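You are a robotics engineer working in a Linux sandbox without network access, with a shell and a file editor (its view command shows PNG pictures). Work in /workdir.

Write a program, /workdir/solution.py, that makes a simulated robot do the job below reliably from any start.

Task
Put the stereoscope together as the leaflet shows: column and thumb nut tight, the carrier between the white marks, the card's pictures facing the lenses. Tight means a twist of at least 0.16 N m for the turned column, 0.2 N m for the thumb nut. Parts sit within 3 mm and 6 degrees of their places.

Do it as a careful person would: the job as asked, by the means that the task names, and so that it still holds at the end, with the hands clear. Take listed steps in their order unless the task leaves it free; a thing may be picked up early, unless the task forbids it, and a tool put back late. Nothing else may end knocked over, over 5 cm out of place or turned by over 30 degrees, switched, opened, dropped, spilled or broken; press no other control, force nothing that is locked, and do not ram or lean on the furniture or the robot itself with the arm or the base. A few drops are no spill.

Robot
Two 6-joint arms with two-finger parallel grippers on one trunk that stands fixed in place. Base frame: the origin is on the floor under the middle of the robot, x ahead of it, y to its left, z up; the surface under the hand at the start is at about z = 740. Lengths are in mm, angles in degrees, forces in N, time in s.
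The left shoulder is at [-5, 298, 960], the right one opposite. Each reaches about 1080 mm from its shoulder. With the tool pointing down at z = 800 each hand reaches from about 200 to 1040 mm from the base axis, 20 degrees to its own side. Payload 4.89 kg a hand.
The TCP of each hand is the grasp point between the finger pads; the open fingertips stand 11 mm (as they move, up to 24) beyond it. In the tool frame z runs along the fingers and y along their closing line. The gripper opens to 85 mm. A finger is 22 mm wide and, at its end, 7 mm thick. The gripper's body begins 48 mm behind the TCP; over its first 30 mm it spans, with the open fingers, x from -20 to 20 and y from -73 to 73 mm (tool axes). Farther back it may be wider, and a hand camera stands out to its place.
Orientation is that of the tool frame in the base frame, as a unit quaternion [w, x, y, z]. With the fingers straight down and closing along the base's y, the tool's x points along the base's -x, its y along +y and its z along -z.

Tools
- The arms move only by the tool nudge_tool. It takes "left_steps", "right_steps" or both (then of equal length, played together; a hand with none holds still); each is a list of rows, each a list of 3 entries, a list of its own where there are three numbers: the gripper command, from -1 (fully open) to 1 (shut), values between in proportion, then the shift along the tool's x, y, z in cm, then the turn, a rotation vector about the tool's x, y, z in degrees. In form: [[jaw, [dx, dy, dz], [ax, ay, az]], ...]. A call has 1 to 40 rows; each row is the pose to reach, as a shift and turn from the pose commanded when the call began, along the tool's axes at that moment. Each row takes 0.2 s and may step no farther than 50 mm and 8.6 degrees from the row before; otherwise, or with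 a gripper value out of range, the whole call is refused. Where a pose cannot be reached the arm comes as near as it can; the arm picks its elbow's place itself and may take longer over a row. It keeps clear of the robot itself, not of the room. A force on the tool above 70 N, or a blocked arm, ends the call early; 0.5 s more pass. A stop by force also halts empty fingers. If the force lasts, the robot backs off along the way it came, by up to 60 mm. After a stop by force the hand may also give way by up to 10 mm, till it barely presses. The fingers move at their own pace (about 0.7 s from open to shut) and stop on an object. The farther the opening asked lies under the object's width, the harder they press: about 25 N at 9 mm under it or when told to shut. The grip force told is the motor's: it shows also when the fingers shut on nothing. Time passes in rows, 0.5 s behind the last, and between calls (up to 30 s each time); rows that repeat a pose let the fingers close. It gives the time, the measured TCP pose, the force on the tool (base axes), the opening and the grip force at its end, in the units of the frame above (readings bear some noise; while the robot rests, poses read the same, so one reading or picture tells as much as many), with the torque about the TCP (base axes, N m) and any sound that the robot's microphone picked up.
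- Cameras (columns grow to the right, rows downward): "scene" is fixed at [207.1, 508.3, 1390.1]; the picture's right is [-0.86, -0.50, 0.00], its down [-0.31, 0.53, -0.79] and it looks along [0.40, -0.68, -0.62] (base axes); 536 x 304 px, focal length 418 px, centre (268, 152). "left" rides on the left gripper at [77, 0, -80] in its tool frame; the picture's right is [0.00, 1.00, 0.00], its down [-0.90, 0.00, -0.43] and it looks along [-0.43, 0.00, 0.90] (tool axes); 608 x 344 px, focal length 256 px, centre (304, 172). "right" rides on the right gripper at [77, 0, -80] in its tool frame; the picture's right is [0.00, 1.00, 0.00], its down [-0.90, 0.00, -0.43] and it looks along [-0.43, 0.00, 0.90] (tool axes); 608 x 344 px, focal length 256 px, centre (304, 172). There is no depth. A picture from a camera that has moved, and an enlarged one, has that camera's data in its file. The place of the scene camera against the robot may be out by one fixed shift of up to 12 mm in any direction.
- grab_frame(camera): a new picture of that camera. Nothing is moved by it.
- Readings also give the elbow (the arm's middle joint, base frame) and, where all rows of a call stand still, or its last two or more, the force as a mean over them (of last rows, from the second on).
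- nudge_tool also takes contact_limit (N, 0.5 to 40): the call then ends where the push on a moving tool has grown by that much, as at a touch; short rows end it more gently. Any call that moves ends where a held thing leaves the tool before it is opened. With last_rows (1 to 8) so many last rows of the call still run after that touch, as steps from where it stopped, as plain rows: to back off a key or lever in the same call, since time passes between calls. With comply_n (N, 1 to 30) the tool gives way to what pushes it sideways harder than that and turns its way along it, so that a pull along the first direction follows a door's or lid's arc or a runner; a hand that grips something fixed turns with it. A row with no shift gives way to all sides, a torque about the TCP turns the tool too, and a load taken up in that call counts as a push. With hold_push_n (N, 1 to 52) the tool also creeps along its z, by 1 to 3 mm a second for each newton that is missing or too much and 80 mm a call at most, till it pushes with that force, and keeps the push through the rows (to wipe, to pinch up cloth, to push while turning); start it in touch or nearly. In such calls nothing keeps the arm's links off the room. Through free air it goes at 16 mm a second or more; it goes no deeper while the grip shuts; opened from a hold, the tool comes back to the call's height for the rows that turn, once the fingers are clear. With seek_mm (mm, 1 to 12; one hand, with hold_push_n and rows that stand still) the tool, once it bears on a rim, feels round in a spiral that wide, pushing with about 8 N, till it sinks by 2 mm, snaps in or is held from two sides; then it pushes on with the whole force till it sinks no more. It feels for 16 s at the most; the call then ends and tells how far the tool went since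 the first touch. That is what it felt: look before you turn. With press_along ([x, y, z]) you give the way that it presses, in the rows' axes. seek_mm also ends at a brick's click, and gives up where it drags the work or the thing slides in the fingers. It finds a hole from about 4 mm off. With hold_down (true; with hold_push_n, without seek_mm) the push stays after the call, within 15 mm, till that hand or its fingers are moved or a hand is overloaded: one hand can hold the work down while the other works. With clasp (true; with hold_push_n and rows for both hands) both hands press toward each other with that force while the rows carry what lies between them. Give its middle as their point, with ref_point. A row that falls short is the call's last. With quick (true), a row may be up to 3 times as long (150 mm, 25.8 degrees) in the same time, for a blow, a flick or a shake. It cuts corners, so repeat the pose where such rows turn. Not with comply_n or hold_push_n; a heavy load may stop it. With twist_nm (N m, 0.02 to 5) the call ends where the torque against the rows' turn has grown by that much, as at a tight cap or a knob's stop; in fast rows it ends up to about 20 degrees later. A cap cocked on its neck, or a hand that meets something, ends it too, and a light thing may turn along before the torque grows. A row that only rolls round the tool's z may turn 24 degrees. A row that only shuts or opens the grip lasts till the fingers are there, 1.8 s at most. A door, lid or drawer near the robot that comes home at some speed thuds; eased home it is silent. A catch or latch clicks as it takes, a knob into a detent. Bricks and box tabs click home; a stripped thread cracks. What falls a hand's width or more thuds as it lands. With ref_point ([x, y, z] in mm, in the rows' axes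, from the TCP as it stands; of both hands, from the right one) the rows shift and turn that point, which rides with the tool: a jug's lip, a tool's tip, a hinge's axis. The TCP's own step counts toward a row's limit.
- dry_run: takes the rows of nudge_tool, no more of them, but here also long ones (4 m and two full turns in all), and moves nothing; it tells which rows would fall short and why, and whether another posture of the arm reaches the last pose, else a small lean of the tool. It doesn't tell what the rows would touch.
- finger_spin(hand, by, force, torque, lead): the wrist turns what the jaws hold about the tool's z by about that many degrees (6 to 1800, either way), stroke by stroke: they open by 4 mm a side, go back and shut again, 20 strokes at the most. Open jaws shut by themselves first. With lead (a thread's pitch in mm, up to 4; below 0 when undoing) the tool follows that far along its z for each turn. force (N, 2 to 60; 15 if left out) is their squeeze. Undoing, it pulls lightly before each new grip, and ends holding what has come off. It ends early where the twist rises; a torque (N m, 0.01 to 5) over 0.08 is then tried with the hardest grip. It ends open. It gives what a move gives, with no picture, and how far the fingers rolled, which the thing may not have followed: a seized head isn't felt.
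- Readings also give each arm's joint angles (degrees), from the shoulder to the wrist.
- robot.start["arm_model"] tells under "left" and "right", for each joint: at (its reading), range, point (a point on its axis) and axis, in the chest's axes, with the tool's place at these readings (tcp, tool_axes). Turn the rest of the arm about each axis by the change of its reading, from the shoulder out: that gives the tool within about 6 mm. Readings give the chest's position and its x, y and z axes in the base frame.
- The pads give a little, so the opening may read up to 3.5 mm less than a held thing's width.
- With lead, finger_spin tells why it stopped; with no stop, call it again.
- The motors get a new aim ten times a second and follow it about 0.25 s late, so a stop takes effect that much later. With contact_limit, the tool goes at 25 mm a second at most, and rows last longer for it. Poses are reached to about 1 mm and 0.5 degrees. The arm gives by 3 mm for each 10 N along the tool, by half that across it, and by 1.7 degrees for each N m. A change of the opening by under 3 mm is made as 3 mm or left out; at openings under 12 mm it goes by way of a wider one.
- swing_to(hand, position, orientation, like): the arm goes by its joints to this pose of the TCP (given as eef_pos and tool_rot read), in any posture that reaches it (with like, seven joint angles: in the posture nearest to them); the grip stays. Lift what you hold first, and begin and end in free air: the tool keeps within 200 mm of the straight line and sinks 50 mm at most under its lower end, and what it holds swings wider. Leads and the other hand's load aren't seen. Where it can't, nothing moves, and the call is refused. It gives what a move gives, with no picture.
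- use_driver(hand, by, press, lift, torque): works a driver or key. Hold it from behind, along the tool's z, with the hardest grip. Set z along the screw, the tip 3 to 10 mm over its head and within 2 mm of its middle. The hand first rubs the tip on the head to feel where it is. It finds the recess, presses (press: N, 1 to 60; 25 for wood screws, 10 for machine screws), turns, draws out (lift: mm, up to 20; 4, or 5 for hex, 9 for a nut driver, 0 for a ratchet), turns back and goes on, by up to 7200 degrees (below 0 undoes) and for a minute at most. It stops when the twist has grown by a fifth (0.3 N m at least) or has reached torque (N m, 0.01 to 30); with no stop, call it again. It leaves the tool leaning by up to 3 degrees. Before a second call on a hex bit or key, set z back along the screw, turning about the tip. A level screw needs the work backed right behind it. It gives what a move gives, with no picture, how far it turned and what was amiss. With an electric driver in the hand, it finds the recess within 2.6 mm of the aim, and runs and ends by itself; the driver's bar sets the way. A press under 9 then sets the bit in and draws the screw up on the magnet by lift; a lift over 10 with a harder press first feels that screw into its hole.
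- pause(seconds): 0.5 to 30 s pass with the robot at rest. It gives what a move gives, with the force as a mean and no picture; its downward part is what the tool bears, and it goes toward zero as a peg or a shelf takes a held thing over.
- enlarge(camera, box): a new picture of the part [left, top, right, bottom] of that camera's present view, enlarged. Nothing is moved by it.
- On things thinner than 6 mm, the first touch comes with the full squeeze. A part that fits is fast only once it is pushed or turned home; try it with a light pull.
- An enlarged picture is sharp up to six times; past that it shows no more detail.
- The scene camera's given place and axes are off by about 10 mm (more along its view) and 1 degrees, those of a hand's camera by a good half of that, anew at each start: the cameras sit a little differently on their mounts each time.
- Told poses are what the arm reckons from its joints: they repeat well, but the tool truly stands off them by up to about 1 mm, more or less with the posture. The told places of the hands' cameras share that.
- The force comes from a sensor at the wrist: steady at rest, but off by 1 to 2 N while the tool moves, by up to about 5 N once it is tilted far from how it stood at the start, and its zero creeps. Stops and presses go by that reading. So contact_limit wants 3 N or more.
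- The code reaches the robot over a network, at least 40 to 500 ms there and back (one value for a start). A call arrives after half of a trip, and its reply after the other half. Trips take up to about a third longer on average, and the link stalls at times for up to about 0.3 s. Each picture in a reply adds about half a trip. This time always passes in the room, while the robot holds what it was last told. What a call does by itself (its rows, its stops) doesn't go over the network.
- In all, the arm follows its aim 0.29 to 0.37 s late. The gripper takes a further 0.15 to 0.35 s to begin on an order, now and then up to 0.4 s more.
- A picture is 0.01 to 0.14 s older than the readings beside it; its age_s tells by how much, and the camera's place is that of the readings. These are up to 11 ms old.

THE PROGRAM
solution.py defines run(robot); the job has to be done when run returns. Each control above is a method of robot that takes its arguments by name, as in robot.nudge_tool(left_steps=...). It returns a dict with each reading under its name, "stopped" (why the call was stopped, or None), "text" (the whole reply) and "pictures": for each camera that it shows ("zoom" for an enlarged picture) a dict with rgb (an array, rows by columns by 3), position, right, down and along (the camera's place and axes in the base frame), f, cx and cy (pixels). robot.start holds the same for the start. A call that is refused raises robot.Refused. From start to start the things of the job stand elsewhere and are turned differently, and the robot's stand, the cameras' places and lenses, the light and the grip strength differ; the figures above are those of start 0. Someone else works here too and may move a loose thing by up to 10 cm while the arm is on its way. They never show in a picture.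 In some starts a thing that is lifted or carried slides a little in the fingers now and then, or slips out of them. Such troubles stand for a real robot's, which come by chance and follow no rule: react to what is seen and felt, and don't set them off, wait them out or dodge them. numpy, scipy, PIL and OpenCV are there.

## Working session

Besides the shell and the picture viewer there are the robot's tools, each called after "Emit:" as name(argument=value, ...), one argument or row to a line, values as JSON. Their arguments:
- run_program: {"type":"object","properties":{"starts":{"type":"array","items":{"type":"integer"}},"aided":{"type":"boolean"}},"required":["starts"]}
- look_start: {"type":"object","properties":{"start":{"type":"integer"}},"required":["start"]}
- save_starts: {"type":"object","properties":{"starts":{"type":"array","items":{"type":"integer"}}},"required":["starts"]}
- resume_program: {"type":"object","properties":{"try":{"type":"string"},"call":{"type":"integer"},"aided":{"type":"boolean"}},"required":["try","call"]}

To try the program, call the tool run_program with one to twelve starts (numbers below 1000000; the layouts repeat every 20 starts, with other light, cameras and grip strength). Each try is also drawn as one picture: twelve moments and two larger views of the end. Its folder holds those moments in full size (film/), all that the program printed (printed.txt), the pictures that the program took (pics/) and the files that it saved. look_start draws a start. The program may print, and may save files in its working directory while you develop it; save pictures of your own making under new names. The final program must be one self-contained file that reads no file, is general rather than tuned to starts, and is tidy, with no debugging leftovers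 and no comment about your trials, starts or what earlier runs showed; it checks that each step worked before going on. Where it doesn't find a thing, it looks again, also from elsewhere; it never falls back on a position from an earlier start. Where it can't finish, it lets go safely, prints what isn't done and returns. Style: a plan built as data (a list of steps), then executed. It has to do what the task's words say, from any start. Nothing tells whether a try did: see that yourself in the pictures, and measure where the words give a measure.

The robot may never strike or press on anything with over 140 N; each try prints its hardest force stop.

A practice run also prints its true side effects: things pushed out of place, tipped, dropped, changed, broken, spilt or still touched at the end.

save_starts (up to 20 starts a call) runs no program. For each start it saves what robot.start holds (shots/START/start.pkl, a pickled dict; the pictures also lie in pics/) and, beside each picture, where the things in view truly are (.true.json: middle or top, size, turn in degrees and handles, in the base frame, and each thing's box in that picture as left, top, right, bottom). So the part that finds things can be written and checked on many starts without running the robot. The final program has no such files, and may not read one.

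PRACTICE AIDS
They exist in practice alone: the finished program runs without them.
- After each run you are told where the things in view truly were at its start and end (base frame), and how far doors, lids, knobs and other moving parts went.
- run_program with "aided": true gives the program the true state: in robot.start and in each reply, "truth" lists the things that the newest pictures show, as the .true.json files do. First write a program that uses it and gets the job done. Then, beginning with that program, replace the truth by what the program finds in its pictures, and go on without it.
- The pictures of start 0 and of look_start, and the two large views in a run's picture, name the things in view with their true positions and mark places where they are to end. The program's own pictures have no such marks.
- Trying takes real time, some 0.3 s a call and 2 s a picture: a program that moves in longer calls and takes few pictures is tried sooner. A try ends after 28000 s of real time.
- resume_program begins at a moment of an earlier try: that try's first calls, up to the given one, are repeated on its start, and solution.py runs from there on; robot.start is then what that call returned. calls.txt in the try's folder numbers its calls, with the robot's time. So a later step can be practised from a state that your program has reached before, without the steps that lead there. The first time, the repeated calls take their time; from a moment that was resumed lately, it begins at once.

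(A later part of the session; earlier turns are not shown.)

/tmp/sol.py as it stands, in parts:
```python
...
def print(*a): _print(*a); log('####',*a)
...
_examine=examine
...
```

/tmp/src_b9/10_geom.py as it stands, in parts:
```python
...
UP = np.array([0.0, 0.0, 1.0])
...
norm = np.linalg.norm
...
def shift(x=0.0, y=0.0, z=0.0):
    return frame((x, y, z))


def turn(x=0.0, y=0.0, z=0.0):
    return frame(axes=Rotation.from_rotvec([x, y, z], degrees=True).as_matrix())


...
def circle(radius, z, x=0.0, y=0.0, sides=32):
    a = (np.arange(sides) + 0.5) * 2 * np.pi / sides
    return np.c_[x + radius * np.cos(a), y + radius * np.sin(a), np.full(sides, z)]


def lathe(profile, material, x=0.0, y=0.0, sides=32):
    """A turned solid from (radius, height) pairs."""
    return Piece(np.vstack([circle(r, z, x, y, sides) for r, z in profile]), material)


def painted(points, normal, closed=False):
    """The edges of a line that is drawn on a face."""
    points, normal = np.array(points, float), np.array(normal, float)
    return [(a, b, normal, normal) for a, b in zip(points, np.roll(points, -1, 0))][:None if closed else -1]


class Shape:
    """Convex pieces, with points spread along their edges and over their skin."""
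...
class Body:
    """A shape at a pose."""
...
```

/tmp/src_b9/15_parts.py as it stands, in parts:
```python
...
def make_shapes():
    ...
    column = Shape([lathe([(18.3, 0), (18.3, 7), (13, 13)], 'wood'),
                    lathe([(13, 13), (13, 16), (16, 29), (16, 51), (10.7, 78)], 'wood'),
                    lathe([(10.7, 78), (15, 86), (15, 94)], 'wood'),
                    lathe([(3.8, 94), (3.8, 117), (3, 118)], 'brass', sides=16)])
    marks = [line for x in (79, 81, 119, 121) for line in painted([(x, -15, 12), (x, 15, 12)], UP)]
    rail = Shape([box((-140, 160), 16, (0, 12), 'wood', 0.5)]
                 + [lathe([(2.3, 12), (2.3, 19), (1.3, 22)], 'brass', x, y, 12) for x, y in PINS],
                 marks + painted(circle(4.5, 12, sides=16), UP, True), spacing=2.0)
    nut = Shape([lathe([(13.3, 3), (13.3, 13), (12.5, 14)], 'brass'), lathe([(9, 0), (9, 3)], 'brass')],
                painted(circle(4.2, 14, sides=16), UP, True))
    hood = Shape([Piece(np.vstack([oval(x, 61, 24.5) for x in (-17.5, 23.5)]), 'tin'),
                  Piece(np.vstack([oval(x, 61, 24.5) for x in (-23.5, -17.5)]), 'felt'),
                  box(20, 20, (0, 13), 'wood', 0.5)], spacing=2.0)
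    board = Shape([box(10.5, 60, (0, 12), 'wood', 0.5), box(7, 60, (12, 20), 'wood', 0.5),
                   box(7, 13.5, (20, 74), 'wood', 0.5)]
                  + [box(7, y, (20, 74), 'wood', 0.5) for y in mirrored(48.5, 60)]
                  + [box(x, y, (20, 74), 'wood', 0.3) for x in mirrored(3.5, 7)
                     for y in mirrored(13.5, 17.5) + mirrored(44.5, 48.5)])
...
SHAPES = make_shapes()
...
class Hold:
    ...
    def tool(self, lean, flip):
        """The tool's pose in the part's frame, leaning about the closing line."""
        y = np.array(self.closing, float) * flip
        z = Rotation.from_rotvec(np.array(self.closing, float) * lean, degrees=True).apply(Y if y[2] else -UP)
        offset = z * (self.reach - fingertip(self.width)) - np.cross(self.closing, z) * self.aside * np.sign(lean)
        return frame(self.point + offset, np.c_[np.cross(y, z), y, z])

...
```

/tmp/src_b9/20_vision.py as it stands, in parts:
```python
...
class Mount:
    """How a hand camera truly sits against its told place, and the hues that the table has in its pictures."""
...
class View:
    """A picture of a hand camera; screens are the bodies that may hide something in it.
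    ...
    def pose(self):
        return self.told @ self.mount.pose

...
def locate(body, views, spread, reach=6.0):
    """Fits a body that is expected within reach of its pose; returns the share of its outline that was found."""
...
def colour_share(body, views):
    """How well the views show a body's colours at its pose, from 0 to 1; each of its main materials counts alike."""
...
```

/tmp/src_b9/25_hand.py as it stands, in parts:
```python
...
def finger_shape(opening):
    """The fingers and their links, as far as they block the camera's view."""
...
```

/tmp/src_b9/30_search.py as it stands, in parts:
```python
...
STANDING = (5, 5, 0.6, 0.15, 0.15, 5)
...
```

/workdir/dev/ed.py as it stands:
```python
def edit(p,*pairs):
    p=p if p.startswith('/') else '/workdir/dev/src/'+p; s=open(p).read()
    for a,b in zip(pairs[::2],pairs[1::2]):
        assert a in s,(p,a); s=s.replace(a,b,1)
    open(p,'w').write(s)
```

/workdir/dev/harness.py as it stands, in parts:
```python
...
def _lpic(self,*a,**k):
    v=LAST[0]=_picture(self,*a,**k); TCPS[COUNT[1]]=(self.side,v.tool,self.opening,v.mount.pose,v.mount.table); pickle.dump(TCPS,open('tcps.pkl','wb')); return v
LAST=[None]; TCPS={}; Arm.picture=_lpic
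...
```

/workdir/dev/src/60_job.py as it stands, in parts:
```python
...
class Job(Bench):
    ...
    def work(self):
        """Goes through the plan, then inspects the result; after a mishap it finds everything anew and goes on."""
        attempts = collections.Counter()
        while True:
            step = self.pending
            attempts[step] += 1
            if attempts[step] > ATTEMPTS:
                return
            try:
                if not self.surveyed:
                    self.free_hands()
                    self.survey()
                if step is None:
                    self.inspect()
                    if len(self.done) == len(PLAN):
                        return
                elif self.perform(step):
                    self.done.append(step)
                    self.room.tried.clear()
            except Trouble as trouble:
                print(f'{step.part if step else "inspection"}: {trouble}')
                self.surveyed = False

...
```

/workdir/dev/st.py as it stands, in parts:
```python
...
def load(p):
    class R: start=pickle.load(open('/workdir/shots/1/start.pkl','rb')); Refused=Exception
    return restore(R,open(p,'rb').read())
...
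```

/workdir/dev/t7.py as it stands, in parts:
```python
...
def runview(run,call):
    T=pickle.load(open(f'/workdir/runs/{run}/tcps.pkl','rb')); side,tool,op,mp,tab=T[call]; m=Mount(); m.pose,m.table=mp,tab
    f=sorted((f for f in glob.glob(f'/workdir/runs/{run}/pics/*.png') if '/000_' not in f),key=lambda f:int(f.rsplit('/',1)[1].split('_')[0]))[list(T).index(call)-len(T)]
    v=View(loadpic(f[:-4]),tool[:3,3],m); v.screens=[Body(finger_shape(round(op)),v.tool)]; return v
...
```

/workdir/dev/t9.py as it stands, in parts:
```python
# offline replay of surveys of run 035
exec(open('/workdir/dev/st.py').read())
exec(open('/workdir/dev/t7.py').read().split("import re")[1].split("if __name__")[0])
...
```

View /tmp/m.png

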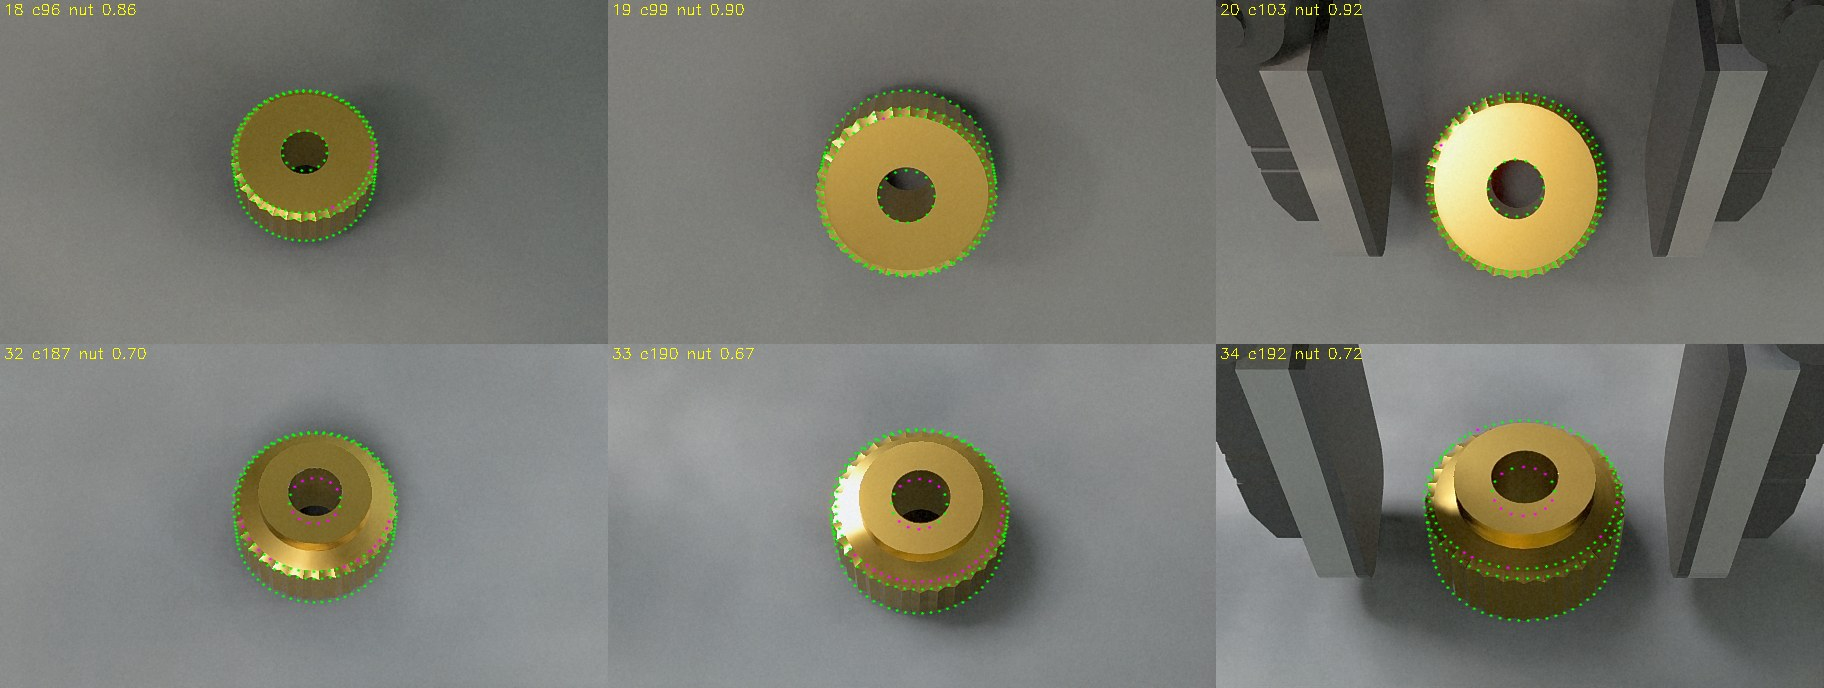

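```bash
cd /workdir; grep -n "def lathe" -A14 dev/src/10_geom.py; grep -n "^class Shape" -A62 dev/src/10_geom.py; grep -n "def painted" -A8 dev/src/10_geom.py; cat > /tmp/nut.py <<'EOF'
exec(open('/workdir/dev/st.py').read())
import json
R='/workdir/runs/047_start155/'
T=pickle.load(open(R+'tcps.pkl','rb')); keys=list(T)
files=sorted(glob.glob(R+'pics/*.png'),key=lambda f:int(os.path.basename(f).split('_')[0]))[1:]
def view(k):
    f=files[keys.index(k)]; side,tool,op,mp,tb=T[k]
    p=json.load(open(f[:-4]+'.json')); p['rgb']=np.array(Image.open(f).convert('RGB'))
    m=Mount(); m.pose,m.table=mp,tb
    v=View(p,tool[:3,3],m,[]); v.screens.append(Body(finger_shape(round(op)),v.tool))
    assert norm(v.tool-tool)<0.01,(k,f)
    return v
EOF
cat > /tmp/nut2.py <<'EOF'
exec(open('/tmp/nut.py').read())
print(json.load(open(files[0][:-4]+'.json')))
V=[view(k) for k in (187,190,192)]
res=[]
for rb in (8.8,9.2):
  for hb in (2,2.5,3):
    for hk in (4.5,5,5.5,6):
        sh=Shape([lathe([(rb,hb),(13.3,hk),(13.3,13),(12.5,14)],'brass'),lathe([(rb,0),(rb,hb)],'brass')],painted(circle(4.2,14,sides=16),UP,True)+painted(circle(4.2,0,sides=16),-UP,True))
        b=Body(sh,shift(560,-158,754)@turn(x=180),'nut')
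        e=_examine.__globals__['locate'](b,V,STANDING,2); res.append((round(e,3),rb,hb,hk,b.pose[:3,3].round(1)))
for r in sorted(res,key=lambda r:-r[0])[:10]: print(r)
EOF
python3 /tmp/nut2.py
```

```text
139:def lathe(profile, material, x=0.0, y=0.0, sides=32):
140-    """A turned solid from (radius, height) pairs."""
141-    return Piece(np.vstack([circle(r, z, x, y, sides) for r, z in profile]), material)
142-
143-
144-def painted(points, normal, closed=False):
145-    """The edges of a line that is drawn on a face."""
146-    points, normal = np.array(points, float), np.array(normal, float)
147-    return [(a, b, normal, normal) for a, b in zip(points, np.roll(points, -1, 0))][:None if closed else -1]
148-
149-
150-class Shape:
151-    """Convex pieces, with points spread along their edges and over their skin."""
152-
153-    def __init__(self, pieces, lines=(), spacing=1.5):
150:class Shape:
151-    """Convex pieces, with points spread along their edges and over their skin."""
152-
153-    def __init__(self, pieces, lines=(), spacing=1.5):
154-        self.pieces = pieces
155-        self.corners = np.vstack([p.points for p in pieces])
156-        self.low, self.high = self.corners.min(0), self.corners.max(0)
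157-        self.middle, self.radius = (self.low + self.high) / 2, norm(self.high - self.low) / 2
158-        self._spread_edges(lines, spacing)
159-        self._spread_skin(2 * spacing)
160-        self.sparse = np.vstack([self.corners[::1 + len(self.corners) // 120], self.skin[::1 + len(self.skin) // 150]])
161-
162-    def distance(self, points, without=None):
163-        return np.min([p.distance(points) for p in self.pieces if p is not without] + [np.full(len(points), 1e3)], 0)
164-
165-    def _spread_edges(self, lines, spacing):
166-        rows = []
167-        for piece in [None] + self.pieces:
168-            found = []
169-            for a, b, left, right in (piece.edges if piece else lines):
170-                count = int(max(1, round(norm(b - a) / spacing)))
171-                sharp = not piece or left @ right < 0.85
172-                found += [np.r_[a + (b - a) * (i + 0.5) / count, unit(b - a), left, right, sharp,
173-                                piece.bevel if piece and sharp else 0.0] for i in range(count)]
174-            found = np.array(found).reshape(-1, 14)
175-            if piece:
176-                at, left, right = found[:, :3], found[:, 6:9], found[:, 9:12]
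177-                for probe in (2 * left - right, 2 * right - left, left + right):
178-                    found[self.distance(at + 0.2 * probe, piece) < 0, 12] = -1
179-            rows.append(found[found[:, 12] >= 0])
180-        rows = np.vstack(rows)
181-        self.at, self.along, self.left, self.right = np.split(rows[:, :12], 4, 1)
182-        self.sharp, self.bevel = rows[:, 12] > 0, rows[:, 13]
183-
184-    def _spread_skin(self, spacing):
185-        chance = np.random.default_rng(0)
186-        skin, normals, materials = [], [], []
187-        for piece in self.pieces:
188-            t = piece.triangles
189-            area = norm(np.cross(t[:, 1] - t[:, 0], t[:, 2] - t[:, 0]), axis=1) / 2
190-            picks = chance.choice(len(t), int(area.sum() / spacing ** 2) + 4, p=area / area.sum())
191-            points = np.einsum('nk,nkd->nd', chance.dirichlet([1, 1, 1], len(picks)), t[picks])
192-            bare = self.distance(points + 0.2 * piece.normals[picks], piece) > 0
193-            skin.append(points[bare])
194-            normals.append(piece.normals[picks][bare])
195-            materials += [piece.material] * int(bare.sum())
196-        self.skin, self.skin_normals, self.skin_materials = np.vstack(skin), np.vstack(normals), np.array(materials)
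197-
198-    def hides(self, points, eye):
199-        covered = np.zeros(len(points), bool)
200-        rays = eye - points
201-        lengths = np.maximum((rays ** 2).sum(1), 1e-9)
202-
203-        def passing(thing):
204-            offsets = thing.middle - points
205-            nearest = np.clip((offsets * rays).sum(1) / lengths, 0, 1)
206-            return ((offsets - nearest[:, None] * rays) ** 2).sum(1) < thing.radius ** 2
207-
208-        for piece in self.pieces if passing(self).any() else ():
209-            near = ~covered & passing(piece)
210-            if near.any():
211-                covered[near] = piece.hides(points[near], eye)
212-        return covered
144:def painted(points, normal, closed=False):
145-    """The edges of a line that is drawn on a face."""
146-    points, normal = np.array(points, float), np.array(normal, float)
147-    return [(a, b, normal, normal) for a, b in zip(points, np.roll(points, -1, 0))][:None if closed else -1]
148-
149-
150-class Shape:
151-    """Convex pieces, with points spread along their edges and over their skin."""
152-
{'position': [583.2, -340.7, 936.1], 'right': [0.5032, 0.8642, 0.0037], 'down': [0.7773, -0.4544, 0.435], 'along': [0.3776, -0.2159, -0.9005], 'f': 1078.7, 'cx': 299.8, 'cy': 174.1, 'age_s': 0.046}
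(0.887, 9.2, 2, 4.5, array([ 560.1, -158.2,  754. ]))
(0.887, 9.2, 2.5, 4.5, array([ 560.1, -158.2,  754. ]))
(0.886, 9.2, 3, 4.5, array([ 560.1, -158.2,  754. ]))
(0.873, 9.2, 2, 5, array([ 560.1, -158.2,  754.3]))
(0.872, 9.2, 2.5, 5, array([ 560.1, -158.2,  754.3]))
(0.872, 9.2, 3, 5, array([ 560.1, -158.2,  754.3]))
(0.842, 9.2, 2.5, 5.5, array([ 560. , -158.2,  754.4]))
(0.842, 9.2, 3, 5.5, array([ 560. , -158.2,  754.4]))
(0.841, 9.2, 2, 5.5, array([ 560. , -158.2,  754.4]))
(0.836, 8.8, 2, 4.5, array([ 560. , -158.2,  754.1]))
```

```bash
cd /workdir; cat > /tmp/nut2.py <<'EOF'
exec(open('/tmp/nut.py').read())
V=[view(k) for k in (187,190,192)]
U=[view(k) for k in (96,99,103)]
S=[view(k) for k in (119,121,125,127)]
def mk(rb,hb,hk): return Shape([lathe([(rb,hb),(13.3,hk),(13.3,13),(12.5,14)],'brass'),lathe([(rb,0),(rb,hb)],'brass')],painted(circle(4.2,14,sides=16),UP,True)+painted(circle(4.2,0,sides=16),-UP,True))
res=[]
for rb in (9.0,9.3,9.6):
  for hb in (2,2.5):
    for hk in (4,4.5,5):
        sh=mk(rb,hb,hk)
        b=Body(sh,shift(560,-158,754)@turn(x=180),'nut'); e=locate(b,V,STANDING,2)
        u=Body(sh,shift(662.1,-386.3,740),'nut'); eu=locate(u,U,STANDING,2)
        res.append((round(e,3),round(eu,3),rb,hb,hk,b.pose[:3,3].round(1),u.pose[:3,3].round(1)))
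for r in sorted(res,key=lambda r:-r[0]-r[1])[:8]: print(r)
old=SHAPES['nut']; new=mk(9.3,2.5,4.5)
sv=[view(k) for k in range(167,182,2)]
for name,sh in (('old',old),('new',new)):
    for vs,label in ((sv,'survey'),(V[:1],'close1'),(V,'close3')):
        for pose,l2 in ((shift(561,-158,740),'up'),(shift(561,-158,754)@turn(x=180),'down')):
            b=Body(sh,pose,'nut'); e=locate(b,vs,STANDING,5); print(name,label,l2,round(e,2),round(colour_share(b,vs),2),b.pose[:3,3].round(1))
    for pose,l2 in ((shift(662.1,-386.3,740),'up'),(shift(662.1,-386.3,754)@turn(x=180),'down')):
        for vs in (U[:1],U):
            b=Body(sh,pose,'nut'); e=locate(b,vs,STANDING,5); print(name,'UPRIGHT',len(vs),l2,round(e,2),round(colour_share(b,vs),2),b.pose[:3,3].round(1))
EOF
python3 /tmp/nut2.py; cat dev/t9.py | head -40
```

```text
(0.889, 0.91, 9.3, 2, 4.5, array([ 560.1, -158.2,  753.9]), array([ 662.1, -386.3,  740.1]))
(0.884, 0.914, 9.3, 2, 4, array([ 560.1, -158.2,  753.7]), array([ 662.2, -386.3,  740.1]))
(0.884, 0.914, 9.3, 2.5, 4, array([ 560.1, -158.2,  753.7]), array([ 662.2, -386.3,  740.1]))
(0.888, 0.91, 9.3, 2.5, 4.5, array([ 560.1, -158.2,  753.9]), array([ 662.1, -386.3,  740.1]))
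(0.88, 0.914, 9.6, 2, 4, array([ 560. , -158.2,  753.6]), array([ 662.2, -386.3,  740.1]))
(0.878, 0.914, 9.6, 2.5, 4, array([ 560. , -158.2,  753.6]), array([ 662.2, -386.3,  740.1]))
(0.874, 0.91, 9.6, 2, 4.5, array([ 560. , -158.2,  753.9]), array([ 662.1, -386.3,  740.1]))
(0.872, 0.91, 9.6, 2.5, 4.5, array([ 560. , -158.2,  753.9]), array([ 662.1, -386.3,  740.1]))
old survey up 0.71 0.43 [ 561.2 -158.2  738. ]
old survey down 0.66 0.45 [ 561.5 -158.2  753.6]
old close1 up 0.7 0.54 [ 559.9 -156.7  739.8]
old close1 down 0.76 0.56 [ 560.  -157.7  753.8]
old close3 up 0.71 0.48 [ 559.9 -158.2  737.8]
old close3 down 0.8 0.51 [ 560.  -158.2  753.1]
old UPRIGHT 1 up 0.86 0.59 [ 662.4 -386.5  739.9]
old UPRIGHT 3 up 0.91 0.44 [ 662.1 -386.3  740.2]
old UPRIGHT 1 down 0.67 0.59 [ 663.2 -387.   754.1]
old UPRIGHT 3 down 0.66 0.45 [ 661.9 -386.3  755.2]
new survey up 0.74 0.45 [ 561.1 -158.1  737.9]
new survey down 0.71 0.44 [ 561.3 -158.1  754.2]
new close1 up 0.75 0.54 [ 560.  -156.8  739.7]
new close1 down 0.86 0.61 [ 560.  -158.1  754.1]
new close3 up 0.74 0.51 [ 559.9 -158.1  737.2]
new close3 down 0.89 0.54 [ 560.1 -158.2  753.9]
new UPRIGHT 1 up 0.86 0.59 [ 662.1 -386.3  740.2]
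new UPRIGHT 3 up 0.91 0.46 [ 662.1 -386.3  740.1]
new UPRIGHT 1 down 0.62 0.58 [ 663.3 -387.   754. ]
new UPRIGHT 3 down 0.62 0.45 [ 662.  -386.4  755. ]
# offline replay of surveys of run 035
exec(open('/workdir/dev/st.py').read())
exec(open('/workdir/dev/t7.py').read().split("import re")[1].split("if __name__")[0])
import json
def loadpic(path):
    d=json.load(open(path+'.json')); d['rgb']=np.array(Image.open(path+'.png').convert('RGB')); return d
R='035_start60'
def replay(state,name,calls,close,fix={}):
    j=load(f'/workdir/runs/{R}/{state}'); j.handled=name
    for k,p in fix.items(): j.bodies[k].pose=p
    q=[runview(R,c) for c in calls]
    j.travel=lambda *a:None; j.right.set_fingers=lambda o:None; j.right.mount=q[0].mount
    def pic(*a):
        if not q: raise Trouble('no more pictures')
        return q.pop(0)
    j.picture=pic
    j.look_round=lambda *a,**k:[runview(R,c) for c in close]
    t=time.time()
    try: j.survey()
    except Trouble as e: print(e)
    print(name,_at(j.bodies[name]),round(time.time()-t))
    return j
L1=shift(623,-354,756)@turn(z=27); FIN=shift(560,-76,872)@turn(z=108)
w=sys.argv[1]
if w=='0': replay('state_254_droppedlens1.pkl','lens 1',range(257,272,2),[])
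if w=='1': replay('state_331_droppedfin.pkl','fin',range(334,349,2),[],{'lens 1':L1})
if w=='2': replay('state_373_droppedboard.pkl','board',range(376,391,2),[401,403,405,407],{'lens 1':L1,'fin':FIN})
```

```bash
cd /workdir; cat > /tmp/ed2.py <<'EOF'
exec(open('/workdir/dev/ed.py').read())
edit('15_parts.py',
'''    nut = Shape([lathe([(13.3, 3), (13.3, 13), (12.5, 14)], 'brass'), lathe([(9, 0), (9, 3)], 'brass')],
                painted(circle(4.2, 14, sides=16), UP, True))''',
'''    nut = Shape([lathe([(9.3, 2.3), (13.3, 4.5), (13.3, 13), (12.5, 14)], 'brass'),
                 lathe([(9.3, 0), (9.3, 2.3)], 'brass')],
                painted(circle(4.2, 14, sides=16), UP, True) + painted(circle(4.2, 0, sides=16), -UP, True))''')
EOF
python3 /tmp/ed2.py; python3 dev/mk.py -o /tmp/sol.py; time dev/fk.sh 8 4; grep -h "choose_bearing\|drag\|stages" /tmp/fake8/log.txt /tmp/fake4/log.txt; awk 'length>120' dev/src/*
```

```text
FAKE: beyond the joints call 348
The stereoscope is put together.
FAKE END 8 placed 10 sim 713 calls 353 pics 117 cpu 116 ['beyond the joints']
The stereoscope is put together.
FAKE END 4 placed 10 sim 651 calls 329 pics 112 cpu 106 []
  choose_bearing: 40.0 cpu=48.4
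  stages: 6 [(90, 0), (120, 0), (150, 0), (180, 0), (-150, 0), (-120, 0)] 
  choose_bearing: 340.0 cpu=41.9
real	1m57.883s
user	3m37.504s
sys	0m0.730s
```

```bash
cd /workdir; tail -n 32 /tmp/fake8/log.txt | cut -c1-190; grep -n "beyond the joints" -B12 -A3 dev/fake.py; sed -n 1,243p dev/src/25_hand.py
```

```text
  examine#87 card n=1 e=0.85 c=0.93 facing=0.00 d=[ 0.7  0.6  0.5  0.2 -0.4 -0. ] at=[ 863.9 -129.9  884.5] yaw=39.9 tilt=0.5 ERR=[-0.3  0.8  1. ] T40/0
  fits: card True [ 0.8  0.3  0.   0.   0.  -0. ] 
===== inspect t 693.9 call 341
    call342 t=696.3 r  {'quick': True} pos=[714.4, -245.2, 1019.5] F=[0, 0, 0] T=0 o=20.0  
    call344 t=699.6 r  {'quick': True} pos=[732.5, -250.3, 1019.3] F=[0, 0, 0] T=0 o=20.0  
    call346 t=702.3 r  {'quick': True} pos=[852.5, -140.9, 1025.7] F=[0, 0, 0] T=0 o=20.0  
    call348 t=705.6 r  {'quick': True} pos=[860.7, -120.3, 1026.6] F=[0, 0, 0] T=0 o=20.0  
    call350 t=708.9 r  {'quick': True} pos=[818.4, -154.2, 1027.5] F=[0, 0, 0] T=0 o=20.0  
  confirm#88 rail n=5 0.77 last=0.72 d=[-0.1 -0.2  0.2 -0.2 -0.   0. ] at=[ 787.  -195.   860.2] yaw=40.0 tilt=0.2 ERR=[-0.4  0.5  0.3] T40/0
  examine#89 hood n=5 e=0.85 c=0.92 d=[ 0.4 -0.   0.3 -0.1 -0.3  0.1] at=[ 696.9 -270.6  872.3] yaw=40.0 tilt=0.3 ERR=[-0.3  0.4  0.1] T40/0
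  examine#90 hood n=5 e=0.85 c=0.92 d=[ 0.5 -0.2  0.3 -0.2 -0.5  0.2] at=[ 697.  -270.5  872.3] yaw=40.1 tilt=0.5 ERR=[-0.2  0.4  0.1] T40/0
  fits: hood True [ 0.4 -0.   0.   0.  -0.   0.1] 
  examine#91 board n=5 e=0.67 c=0.83 d=[ 0.3 -0.1  0.   0.1 -0.2 -0.1] at=[ 722.1 -249.5  872. ] yaw=39.9 tilt=0.3 ERR=[0.  0.3 0. ] T-140/0
  examine#92 board n=5 e=0.67 c=0.83 d=[ 0.  -0.1  0.   0.1 -0.3 -0.1] at=[ 722.1 -249.5  872. ] yaw=39.9 tilt=0.3 ERR=[0.  0.3 0. ] T-140/0
  fits: board True [ 0.3 -0.1  0.   0.   0.  -0.1] 
  examine#93 lens n=5 e=0.70 c=0.92 d=[-0.1 -0.1 -0.1  0.  -0.3  0.1] at=[ 702.2 -225.8  891.9] yaw=40.0 tilt=0.3 ERR=[ 0.1  0.  -0.1] T-140/0
  examine#94 lens n=5 e=0.70 c=0.91 d=[ 0.3  0.3 -0.1  0.4 -0.4  0. ] at=[ 702.1 -225.5  891.9] yaw=39.9 tilt=0.5 ERR=[ 0.   0.2 -0.1] T-140/0
  fits: lens 1 True [-0.1 -0.1  0.   0.  -0.   0.1] 
  examine#95 lens n=5 e=0.71 c=0.90 d=[ 0.  -0.   0.1 -0.  -0.3  0.1] at=[ 742.  -273.3  892.1] yaw=40.0 tilt=0.3 ERR=[-0.1 -0.4  0.1] T-140/0
  examine#96 lens n=5 e=0.71 c=0.90 d=[ 0.4 -0.2  0.1 -0.2 -0.4 -0. ] at=[ 742.2 -273.4  892.1] yaw=40.0 tilt=0.5 ERR=[-0.  -0.4  0.1] T-140/0
  fits: lens 2 True [ 0.  -0.   0.  -0.   0.   0.1] 
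  examine#97 fin n=5 e=0.43 c=0.90 d=[ 0.1  0.  -0.   0.3  0.  -0.4] at=[ 746.4 -228.9  872. ] yaw=39.6 tilt=0.3 ERR=[ 0.5 -0.1 -0. ] T40/0
  examine#98 fin n=5 e=0.43 c=0.91 d=[-0.1  0.1 -0.1  0.5  0.  -0.1] at=[ 746.3 -228.8  871.9] yaw=39.6 tilt=0.5 ERR=[ 0.5 -0.  -0.1] T40/0
  fits: fin True [ 0.1  0.   0.  -0.   0.  -0.4] 
  examine#99 carrier n=5 e=0.74 c=0.75 d=[-0.1 -0.  -0.3 -0.   0.  -0. ] at=[ 863.6 -130.8  859.7] yaw=39.9 tilt=0.0 ERR=[-0.4  0.2 -0.3] T-140/0
  examine#100 carrier n=5 e=0.74 c=0.75 d=[-0.1 -0.1 -0.3 -0.   0.   0. ] at=[ 863.6 -130.8  859.7] yaw=39.9 tilt=0.0 ERR=[-0.4  0.2 -0.3] T-140/0
  fits: carrier True [-0.1 -0.   0.   0.  -0.  -0. ] 
  examine#101 card n=5 e=0.86 c=0.81 facing=1.00 d=[ 0.1  0.   0.   0.  -0.1  0. ] at=[ 863.6 -130.7  884. ] yaw=40.0 tilt=0.1 ERR=[-0.4  0.3  0.5] T40/0
  examine#102 card n=5 e=0.86 c=0.81 facing=1.00 d=[-0.7 -0.3  0.   0.  -0.1  0.1] at=[ 863.6 -130.7  884. ] yaw=40.0 tilt=0.1 ERR=[-0.4  0.3  0.5] T40/0
  fits: card True [ 0.1  0.  -0.  -0.  -0.   0. ] 
    call352 t=713.2 r  {'quick': True} pos=[380.1, -339.8, 1130.1] F=[0, 0, 0] T=0 o=20.0  
#### The stereoscope is put together.
118-                    if contact_limit: stopped='the force on the tool changed by as much as was asked'
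119-                    elif h<-2 and not hold_push_n: s.say(f'{part.kind} pressed by {h:.1f}')
120-                part.pose=p@s.grip[side]
121-                for b in s.bodies:
122-                    if b is not part and not(on or any(b is q for _,q,_ in s.seats(part))) and b.kind!='holder' and norm(b.middle-part.middle)<b.shape.radius+part.shape.radius:
123-                        if b.shape.distance(apply(inv(b.pose)@part.pose,part.shape.skin[::7])).min()<-.7: s.say(f'{part.kind} hits {b.kind}')
124-            elif hold_push_n:
125-                if s.pressed: s.pressed.pose=p@inv(was)@s.pressed.pose
126-            else: s.pressed=None
127-            s.pose[side]=p; want=42.5*(1-r[0])
128-            if abs(want-s.open[side])>1: s.fingers(side,want)
129-            balls=placed(p,hand_balls(round(s.open[side]))); L=s.arms[side].links(p)
130:            if L is None: s.say('beyond the joints')
131-            else: balls=np.vstack([balls,L])
132-            if (balls[:,2]-balls[:,3]).min()<739.5: s.say('hand hits table')
133-            if (balls[:,1]-balls[:,3]).min()<s.wall: s.say('arm hits wall')
# ----------------------------------------------------------------------------------------------------------------
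# The gripper and the arm
# ----------------------------------------------------------------------------------------------------------------

WIDEST = 85.0
DOWN = turn(y=180)
STICKING = np.array([0.6, 0.6, 0.6, 0.3, 0.3, 0.4])


def fingertip(opening):
    """How far the fingertips stand beyond the TCP."""
    return 11 + 0.955 * (np.sqrt(57.15 ** 2 - (opening / 2 - 5.1) ** 2) - 43.2)


def pad_shape(opening):
    half, tip = opening / 2 + 0.1, fingertip(opening)
    profile = [(10.85, tip - 37), (10.85, tip - 3), (9.95, tip - 0.9), (7.85, tip)]
    pads = [Piece([(a * x, side * y, z) for a in SIDES for y in (half, half + 6.8) for x, z in profile], 'pad')
            for side in SIDES]
    return Shape(pads, spacing=1.0)


@functools.cache
def finger_shape(opening):
    """The fingers and their links, as far as they block the camera's view."""
    half, tip = opening / 2, fingertip(opening)
    pieces = []
    for side in SIDES:
        pieces += [box(11.5, (side * (half - 0.3), side * (half + 8)), (tip - 38, tip + 0.7), 'pad'),
                   box(8.5, (side * (half + 7), side * (half + 15)), (tip - 38, tip - 4), 'pad'),
                   Piece([(a * x, side * y, z) for a in SIDES for x, y, z in (
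                       (15, half, tip - 38), (15, half + 17, tip - 34), (15, half + 36, tip - 42),
                       (15, 76, -66), (20, half, tip - 44), (20, 5, -78))], 'pad')]
    return Shape(pieces, spacing=50)


def row_of_balls(a, b, radius, count):
    return np.c_[np.linspace(a, b, count), np.full(count, radius)]


@functools.cache
def hand_balls(opening):
    """Balls (x, y, z, radius) in the tool frame that cover the gripper and its camera."""
    half, tip = opening / 2, fingertip(opening)
    knuckle = (half + 26, tip - 44)
    rows = [row_of_balls((x, half + y, tip - (1 if abs(x) < 9 else 2)), (x, half + y, tip - 36), 1, 11)
            for x in (-10, -7, -3.5, 0, 3.5, 7, 10) for y in (1, 6)]
    rows += [row_of_balls((x, half + 10, tip - 9), (x, half + 10, tip - 37), 4, 6) for x in (-3.5, 3.5)]
    rows += [row_of_balls((x, half + 8, tip - 43), (x, *knuckle), 7, 3) for x in (-8, 0, 8)]
    rows += [row_of_balls((x, *knuckle), (x, 60 + opening / 20, -64), 8, 5) for x in (-7, 7)]
    rows += [row_of_balls((x, half + 8, tip - 46), (x, 13, -75), 7, 5) for x in (-13, 0, 13)]
    rows += [[(0, 0, -63, 15), (0, 18, -63, 15), (0, 25, -85, 20), (0, 50, -78, 14), (-40, 12, -90, 20),
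              (-40, 12, -110, 20), (90, 5, -92, 22), (62, 0, -110, 12), (0, 0, -135, 45), (0, 0, -175, 45)]]
    balls = np.vstack(rows)
    return np.vstack([balls, balls * (1, -1, 1, 1)])


def placed(pose, balls):
    return np.c_[apply(pose, balls[:, :3]), balls[:, 3]]


class Trouble(Exception):
    """A step did not go as it should."""


@dataclass
class Load:
    """A part in a hand: where it came from, what the tool bore without it, its pose in the hand (grip),
    and how it last showed there in a picture (seen, share).
    """
    body: Body
    hold: Hold
    origin: np.ndarray
    free: float
    grip: np.ndarray
    seen: np.ndarray = None
    share: float = 0.0


class Link:
    """The robot and its newest readings."""

    def __init__(self, robot):
        self.robot, self.readings = robot, dict(robot.start)

    def call(self, control, **arguments):
        try:
            reply = getattr(self.robot, control)(**arguments)
        except self.robot.Refused as refusal:
            raise Trouble(f'{control} was refused: {refusal}') from refusal
        self.readings.update(reply)
        return reply


class Arm:
    """One arm with its gripper and its camera."""
    UPPER, FORE, SIDEWAYS, WRIST, TOOL = 425.0, 392.2, 134.0, 100.0, 242.0
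    ROLL = 168.0

    def __init__(self, link, side):
        self.link, self.side, self.mount = link, side, Mount()
        self.mirror = np.array([1, -1 if side == 'left' else 1, 1])
        self.base = np.add(link.readings['chest position'], link.readings['arm_model'][side]['point'][0])
        self.aim, self.commanded = WIDEST, self.pose
        self.load, self.pads = None, []
        view = self._view(link.readings['pictures'][side], [])
        self.mount.table, self.first_view = np.median(hues(view.rgb[view.worth() > 0.5]), 0), view

    @property
    def pose(self):
        w, x, y, z = self.link.readings[self.side + '_tool_rot']
        return frame(self.link.readings[self.side + '_eef_pos'], Rotation.from_quat([x, y, z, w]).as_matrix())

    @property
    def opening(self):
        return float(np.clip(self.link.readings[self.side + '_opening'], 0, WIDEST + 0.5))

    @property
    def twist(self):
        """The torque that works against a clockwise turn of a tool that points down."""
        return self.link.readings[self.side + '_ft_torque'][2]

    @property
    def cargo(self):
        """Points of what the hand holds, as balls in the tool frame."""
        return np.zeros((0, 4)) if self.load is None else self.load.body.balls(self.load.grip)

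    @property
    def pinch(self):
        """In the tool frame: the middle of the pads, with z pointing the way that a held thing would slide."""
        return shift(z=fingertip(self.opening) - 6) @ turn(y=heading(-self.pose[2, [2, 0]]))

    def weigh(self):
        """The downward force on the tool at rest."""
        return -self.link.call('pause', seconds=0.8)[self.side + '_mean force'][2]

    def holds(self):
        """Whether the fingers still stand apart as on their load."""
        return self.opening > max(0.9, self.load.hold.width - 8)

    def height_over(self, seat):
        if not self.holds():
            raise Trouble(f'the {self.load.body.kind} has slipped out of the fingers')
        return (self.pose @ self.load.grip)[2, 3] - seat[2, 3]

    def _wrist(self, position, z):
        """The wrist's middle, the normal of the arm's plane and the last link but one, as on a right arm."""
        z = z * self.mirror
        wrist = (position - self.base) * self.mirror - self.TOOL * z
        bearing = np.arctan2(wrist[1], wrist[0]) - np.arcsin(self.SIDEWAYS / max(norm(wrist[:2]), self.SIDEWAYS))
        inward = np.array([-np.sin(bearing), np.cos(bearing), 0])
        return wrist, inward, unit(np.cross(z, inward))

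    def roll(self, pose):
        """The last joint's angle at a pose."""
        link = self._wrist(pose[:3, 3], pose[:3, 2])[2]
        x, z = pose[:3, 0] * self.mirror, pose[:3, 2] * self.mirror
        return float(np.degrees(np.arctan2(np.cross(-link, x) @ z, -link @ x)))

    def rolled(self, position, z, roll):
        """The pose with that position, tool axis and angle of the last joint."""
        link = self._wrist(position, z)[2]
        x = -(link * np.cos(roll * DEGREE) + np.cross(z * self.mirror, link) * np.sin(roll * DEGREE)) * self.mirror
        return frame(position, np.c_[x, np.cross(z, x), z])

    def links(self, pose):
        """Balls that cover the arm at a pose, or None where the pose is beyond its joints."""
        wrist, inward, link = self._wrist(pose[:3, 3], pose[:3, 2])
        z, ahead = pose[:3, 2] * self.mirror, np.cross(inward, UP)
        joint = wrist - self.WRIST * link - (self.SIDEWAYS - 7) * inward
        along, span = joint @ ahead, np.hypot(joint @ ahead, joint[2])
        if not (240 < span < 806 and along > 130 and abs(z @ inward) < 0.94 and abs(self.roll(pose)) < self.ROLL):
            return None
        lean = np.arctan2(along, joint[2]) - np.arccos(
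            (self.UPPER ** 2 + span ** 2 - self.FORE ** 2) / (2 * self.UPPER * span))
        elbow = self.UPPER * (np.sin(lean) * ahead + np.cos(lean) * UP) + 7 * inward
        if not -55 < heading((link @ ahead, link[2])) + heading((joint[2] - elbow[2], along - elbow @ ahead)) < 200:
            return None
        balls = np.vstack([row_of_balls(138 * inward, elbow + 131 * inward, 60, 7),
                           row_of_balls(elbow, elbow + 65 * inward, 62, 2), row_of_balls(elbow, joint, 46, 8),
                           row_of_balls(joint - 8 * inward, joint + 127 * inward - 15 * link, 50, 4),
                           row_of_balls(wrist - 55 * link, wrist, 48, 2),
                           row_of_balls(wrist - 15 * z, wrist + 45 * z, 50, 2)])
        return np.c_[balls[:, :3] * self.mirror + self.base, balls[:, 3]]

    def bulk(self, pose):
        """Large balls round the arm and its hand, which the other arm keeps out of."""
        hand, links = placed(pose, np.array([(0, 0, -30, 80), (60, 0, -90, 60), (0, 0, -150, 50)])), self.links(pose)
        return hand if links is None else np.vstack([hand, links])

    def swing(self, a, b, step=44.0, swing=7.0):
        """Poses from a (left out) to b along a line, on which the last joint turns evenly."""
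        rolls = self.roll(a), self.roll(b)
        rough = norm(b[:3, 3] - a[:3, 3]) / step, abs(rolls[1] - rolls[0]) / swing, gap(a, b)[1] / swing
        for count in itertools.count(int(max(1, *np.ceil(rough)))):
            shares = np.arange(1, count + 1) / count
            poses = [self.rolled(a[:3, 3] + (b[:3, 3] - a[:3, 3]) * s, unit(a[:3, 2] + (b[:3, 2] - a[:3, 2]) * s),
                                 rolls[0] + (rolls[1] - rolls[0]) * s) for s in shares]
            if count > 150 or all(gap(p, q)[1] < swing + 1 for p, q in zip([a] + poses, poses)):
                return poses

    def play(self, poses, opening=None, **options):
        """Takes the tool through the poses, one to a row; returns the last reply."""
        self.aim = self.aim if opening is None else float(np.clip(opening, 0, WIDEST))
        poses = list(poses)
        while True:
            moves = [to_vector(inv(self.commanded) @ pose) for pose in poses[:40]]
            moves = list(itertools.takewhile(lambda v: norm(v[3:]) < 165, moves))
            reply = self.send(moves, **options)
            if not reply['stopped'] and 'hold_push_n' not in options:
                miss = to_vector(inv(poses[len(moves) - 1]) @ self.pose)
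                self.commanded = self.pose @ inv(from_vector(np.clip(0.65 * miss, -STICKING, STICKING)))
            poses = poses[len(moves):]
            if reply['stopped'] or not poses:
                return reply

    def send(self, moves, **options):
        """One call of rows, each a shift and a rotation vector from the commanded pose."""
        rows = [[1 - 2 * self.aim / WIDEST, (v[:3] / 10).tolist(), v[3:].tolist()] for v in np.array(moves, float)]
        reply = self.link.call('nudge_tool', **{self.side + '_steps': rows}, **options)
        sunk = 0 if reply['stopped'] else 0.45 * options.get('hold_push_n', 0)
        self.commanded = self.pose @ shift(z=sunk)
        return reply

    def move(self, poses, **options):
        """Plays the poses; it is an error if anything stops the tool on its way."""
        stopped = self.play(poses, **options)['stopped']
        if stopped:
            raise Trouble(f'the {self.side} arm was stopped ({stopped})')

    def settle(self, goal, point=np.eye(4)):
        """Corrects the pose until a point that rides with the tool is where the goal puts it."""
        for _ in range(2):
            distance, twist = gap(self.pose @ point, goal @ point)
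            if distance < 0.5 and twist < 0.6:
                break
            self.move([shift(1.5, 1.5, 1.5) @ goal] * 2 + [goal] * 2)

    def set_fingers(self, opening):
        self.aim, commanded = opening, self.commanded
        self.send([np.zeros(6)])
        self.commanded = commanded
```

```bash
cd /workdir; cat > /tmp/ed3.py <<'EOF'
exec(open('/workdir/dev/ed.py').read())
edit('60_job.py',"except Trouble as trouble:\n                print","except (Trouble, np.linalg.LinAlgError) as trouble:\n                print")
EOF
python3 /tmp/ed3.py; sed -n 1,138p dev/src/10_geom.py; python3 dev/mk.py final; python3 -m pyflakes solution.py 2>&1 | head; wc solution.py; grep -n "truth\|open(\|print(" solution.py; cp solution.py /tmp/final_v1.py
```

```text
"""Assembles the stereoscope as its leaflet shows. Lengths are in mm, angles in degrees, poses 4 x 4 matrices."""
import collections
import contextlib
import copy
import functools
import heapq
import itertools
from dataclasses import dataclass, replace

import cv2
import numpy as np
from scipy import ndimage
from scipy.linalg import block_diag
from scipy.spatial import ConvexHull
from scipy.spatial.distance import cdist
from scipy.spatial.transform import Rotation

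# ----------------------------------------------------------------------------------------------------------------
# Poses
# ----------------------------------------------------------------------------------------------------------------

TABLE = 740.0
UP = np.array([0.0, 0.0, 1.0])
inv = np.linalg.inv
norm = np.linalg.norm


def frame(position=(0, 0, 0), axes=np.eye(3)):
    pose = np.eye(4)
    pose[:3, :3], pose[:3, 3] = axes, position
    return pose


def shift(x=0.0, y=0.0, z=0.0):
    return frame((x, y, z))


def turn(x=0.0, y=0.0, z=0.0):
    return frame(axes=Rotation.from_rotvec([x, y, z], degrees=True).as_matrix())


def from_vector(v):
    """The pose of a shift and a rotation vector."""
    return shift(*v[:3]) @ turn(*v[3:])


def to_vector(pose):
    return np.r_[pose[:3, 3], Rotation.from_matrix(pose[:3, :3]).as_rotvec(degrees=True)]


def apply(pose, points):
    return np.asarray(points, float) @ pose[:3, :3].T + pose[:3, 3]


def unit(v):
    return v / np.maximum(norm(v, axis=-1, keepdims=True), 1e-9)


def angle(a, b):
    return float(np.degrees(np.arccos(np.clip(unit(a) @ unit(b), -1, 1))))


def heading(v):
    return float(np.degrees(np.arctan2(v[1], v[0])))


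def raised(pose, height):
    return shift(z=height) @ pose


def levelled(pose, z):
    return shift(*pose[:2, 3], z) @ turn(z=heading(pose[:3, 0]))


def apart(a, b):
    """The distance between two poses as seen from above."""
    return norm(a[:2, 3] - b[:2, 3])


def gap(a, b):
    """The distance and the angle between two poses."""
    v = to_vector(inv(a) @ b)
    return norm(v[:3]), norm(v[3:])


def between(a, b, step=45.0, swing=8.0):
    """Evenly spaced poses on the straight way from a (left out) to b."""
    v = to_vector(inv(a) @ b)
    count = int(max(1, np.ceil(norm(v[:3]) / step), np.ceil(norm(v[3:]) / swing)))
    return [a @ from_vector(v * i / count) for i in range(1, count + 1)]


# ----------------------------------------------------------------------------------------------------------------
# Shapes
# ----------------------------------------------------------------------------------------------------------------

class Piece:
    """A convex solid of one material."""

    def __init__(self, points, material, bevel=0.0):
        points = np.array(points, float)
        hull = ConvexHull(points)
        self.material, self.bevel = material, bevel
        self.points = points[hull.vertices]
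        self.planes = hull.equations[np.unique(np.round(hull.equations, 3) + 0.0, axis=0, return_index=True)[1]]
        self.triangles, self.normals = points[hull.simplices], hull.equations[:, :3]
        self.edges = [(*points[np.delete(hull.simplices[i], k)], self.normals[i], self.normals[j])
                      for i, neighbours in enumerate(hull.neighbors) for k, j in enumerate(neighbours)
                      if j > i and self.normals[i] @ self.normals[j] < 0.99999]
        self.low, self.high = self.points.min(0), self.points.max(0)
        self.middle = (self.low + self.high) / 2
        self.radius = norm(self.points - self.middle, axis=1).max()

    def distance(self, points):
        """A lower bound of the distance from the solid; below zero inside."""
        return (points @ self.planes[:, :3].T + self.planes[:, 3]).max(-1)

    def hides(self, points, eye):
        """Which of the points the solid hides from the eye."""
        at_points = points @ self.planes[:, :3].T + self.planes[:, 3]
        at_eye = self.planes[:, :3] @ eye + self.planes[:, 3]
        with np.errstate(divide='ignore', invalid='ignore'):
            crossing = at_points / (at_points - at_eye)
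        enter = np.where(at_points > 0, np.where(at_eye > 0, 2.0, crossing), 0.0).max(1)
        leave = np.where((at_points <= 0) & (at_eye > 0), crossing, 1.0).min(1)
        return enter < leave


def box(x, y, z, material, bevel=0.0):
    """A box from its three ranges; a single number stands for a range from minus that to plus that."""
    return Piece(list(itertools.product(*[(-r, r) if np.isscalar(r) else r for r in (x, y, z)])), material, bevel)


def circle(radius, z, x=0.0, y=0.0, sides=32):
    a = (np.arange(sides) + 0.5) * 2 * np.pi / sides
    return np.c_[x + radius * np.cos(a), y + radius * np.sin(a), np.full(sides, z)]


python3.13: No module named pyflakes
  2302  14960 120183 solution.py
2279:                print(f'{step.part if step else "inspection"}: {trouble}')
2294:        print('Not done: ' + ', '.join(left) if left else 'The stereoscope is put together.')
```

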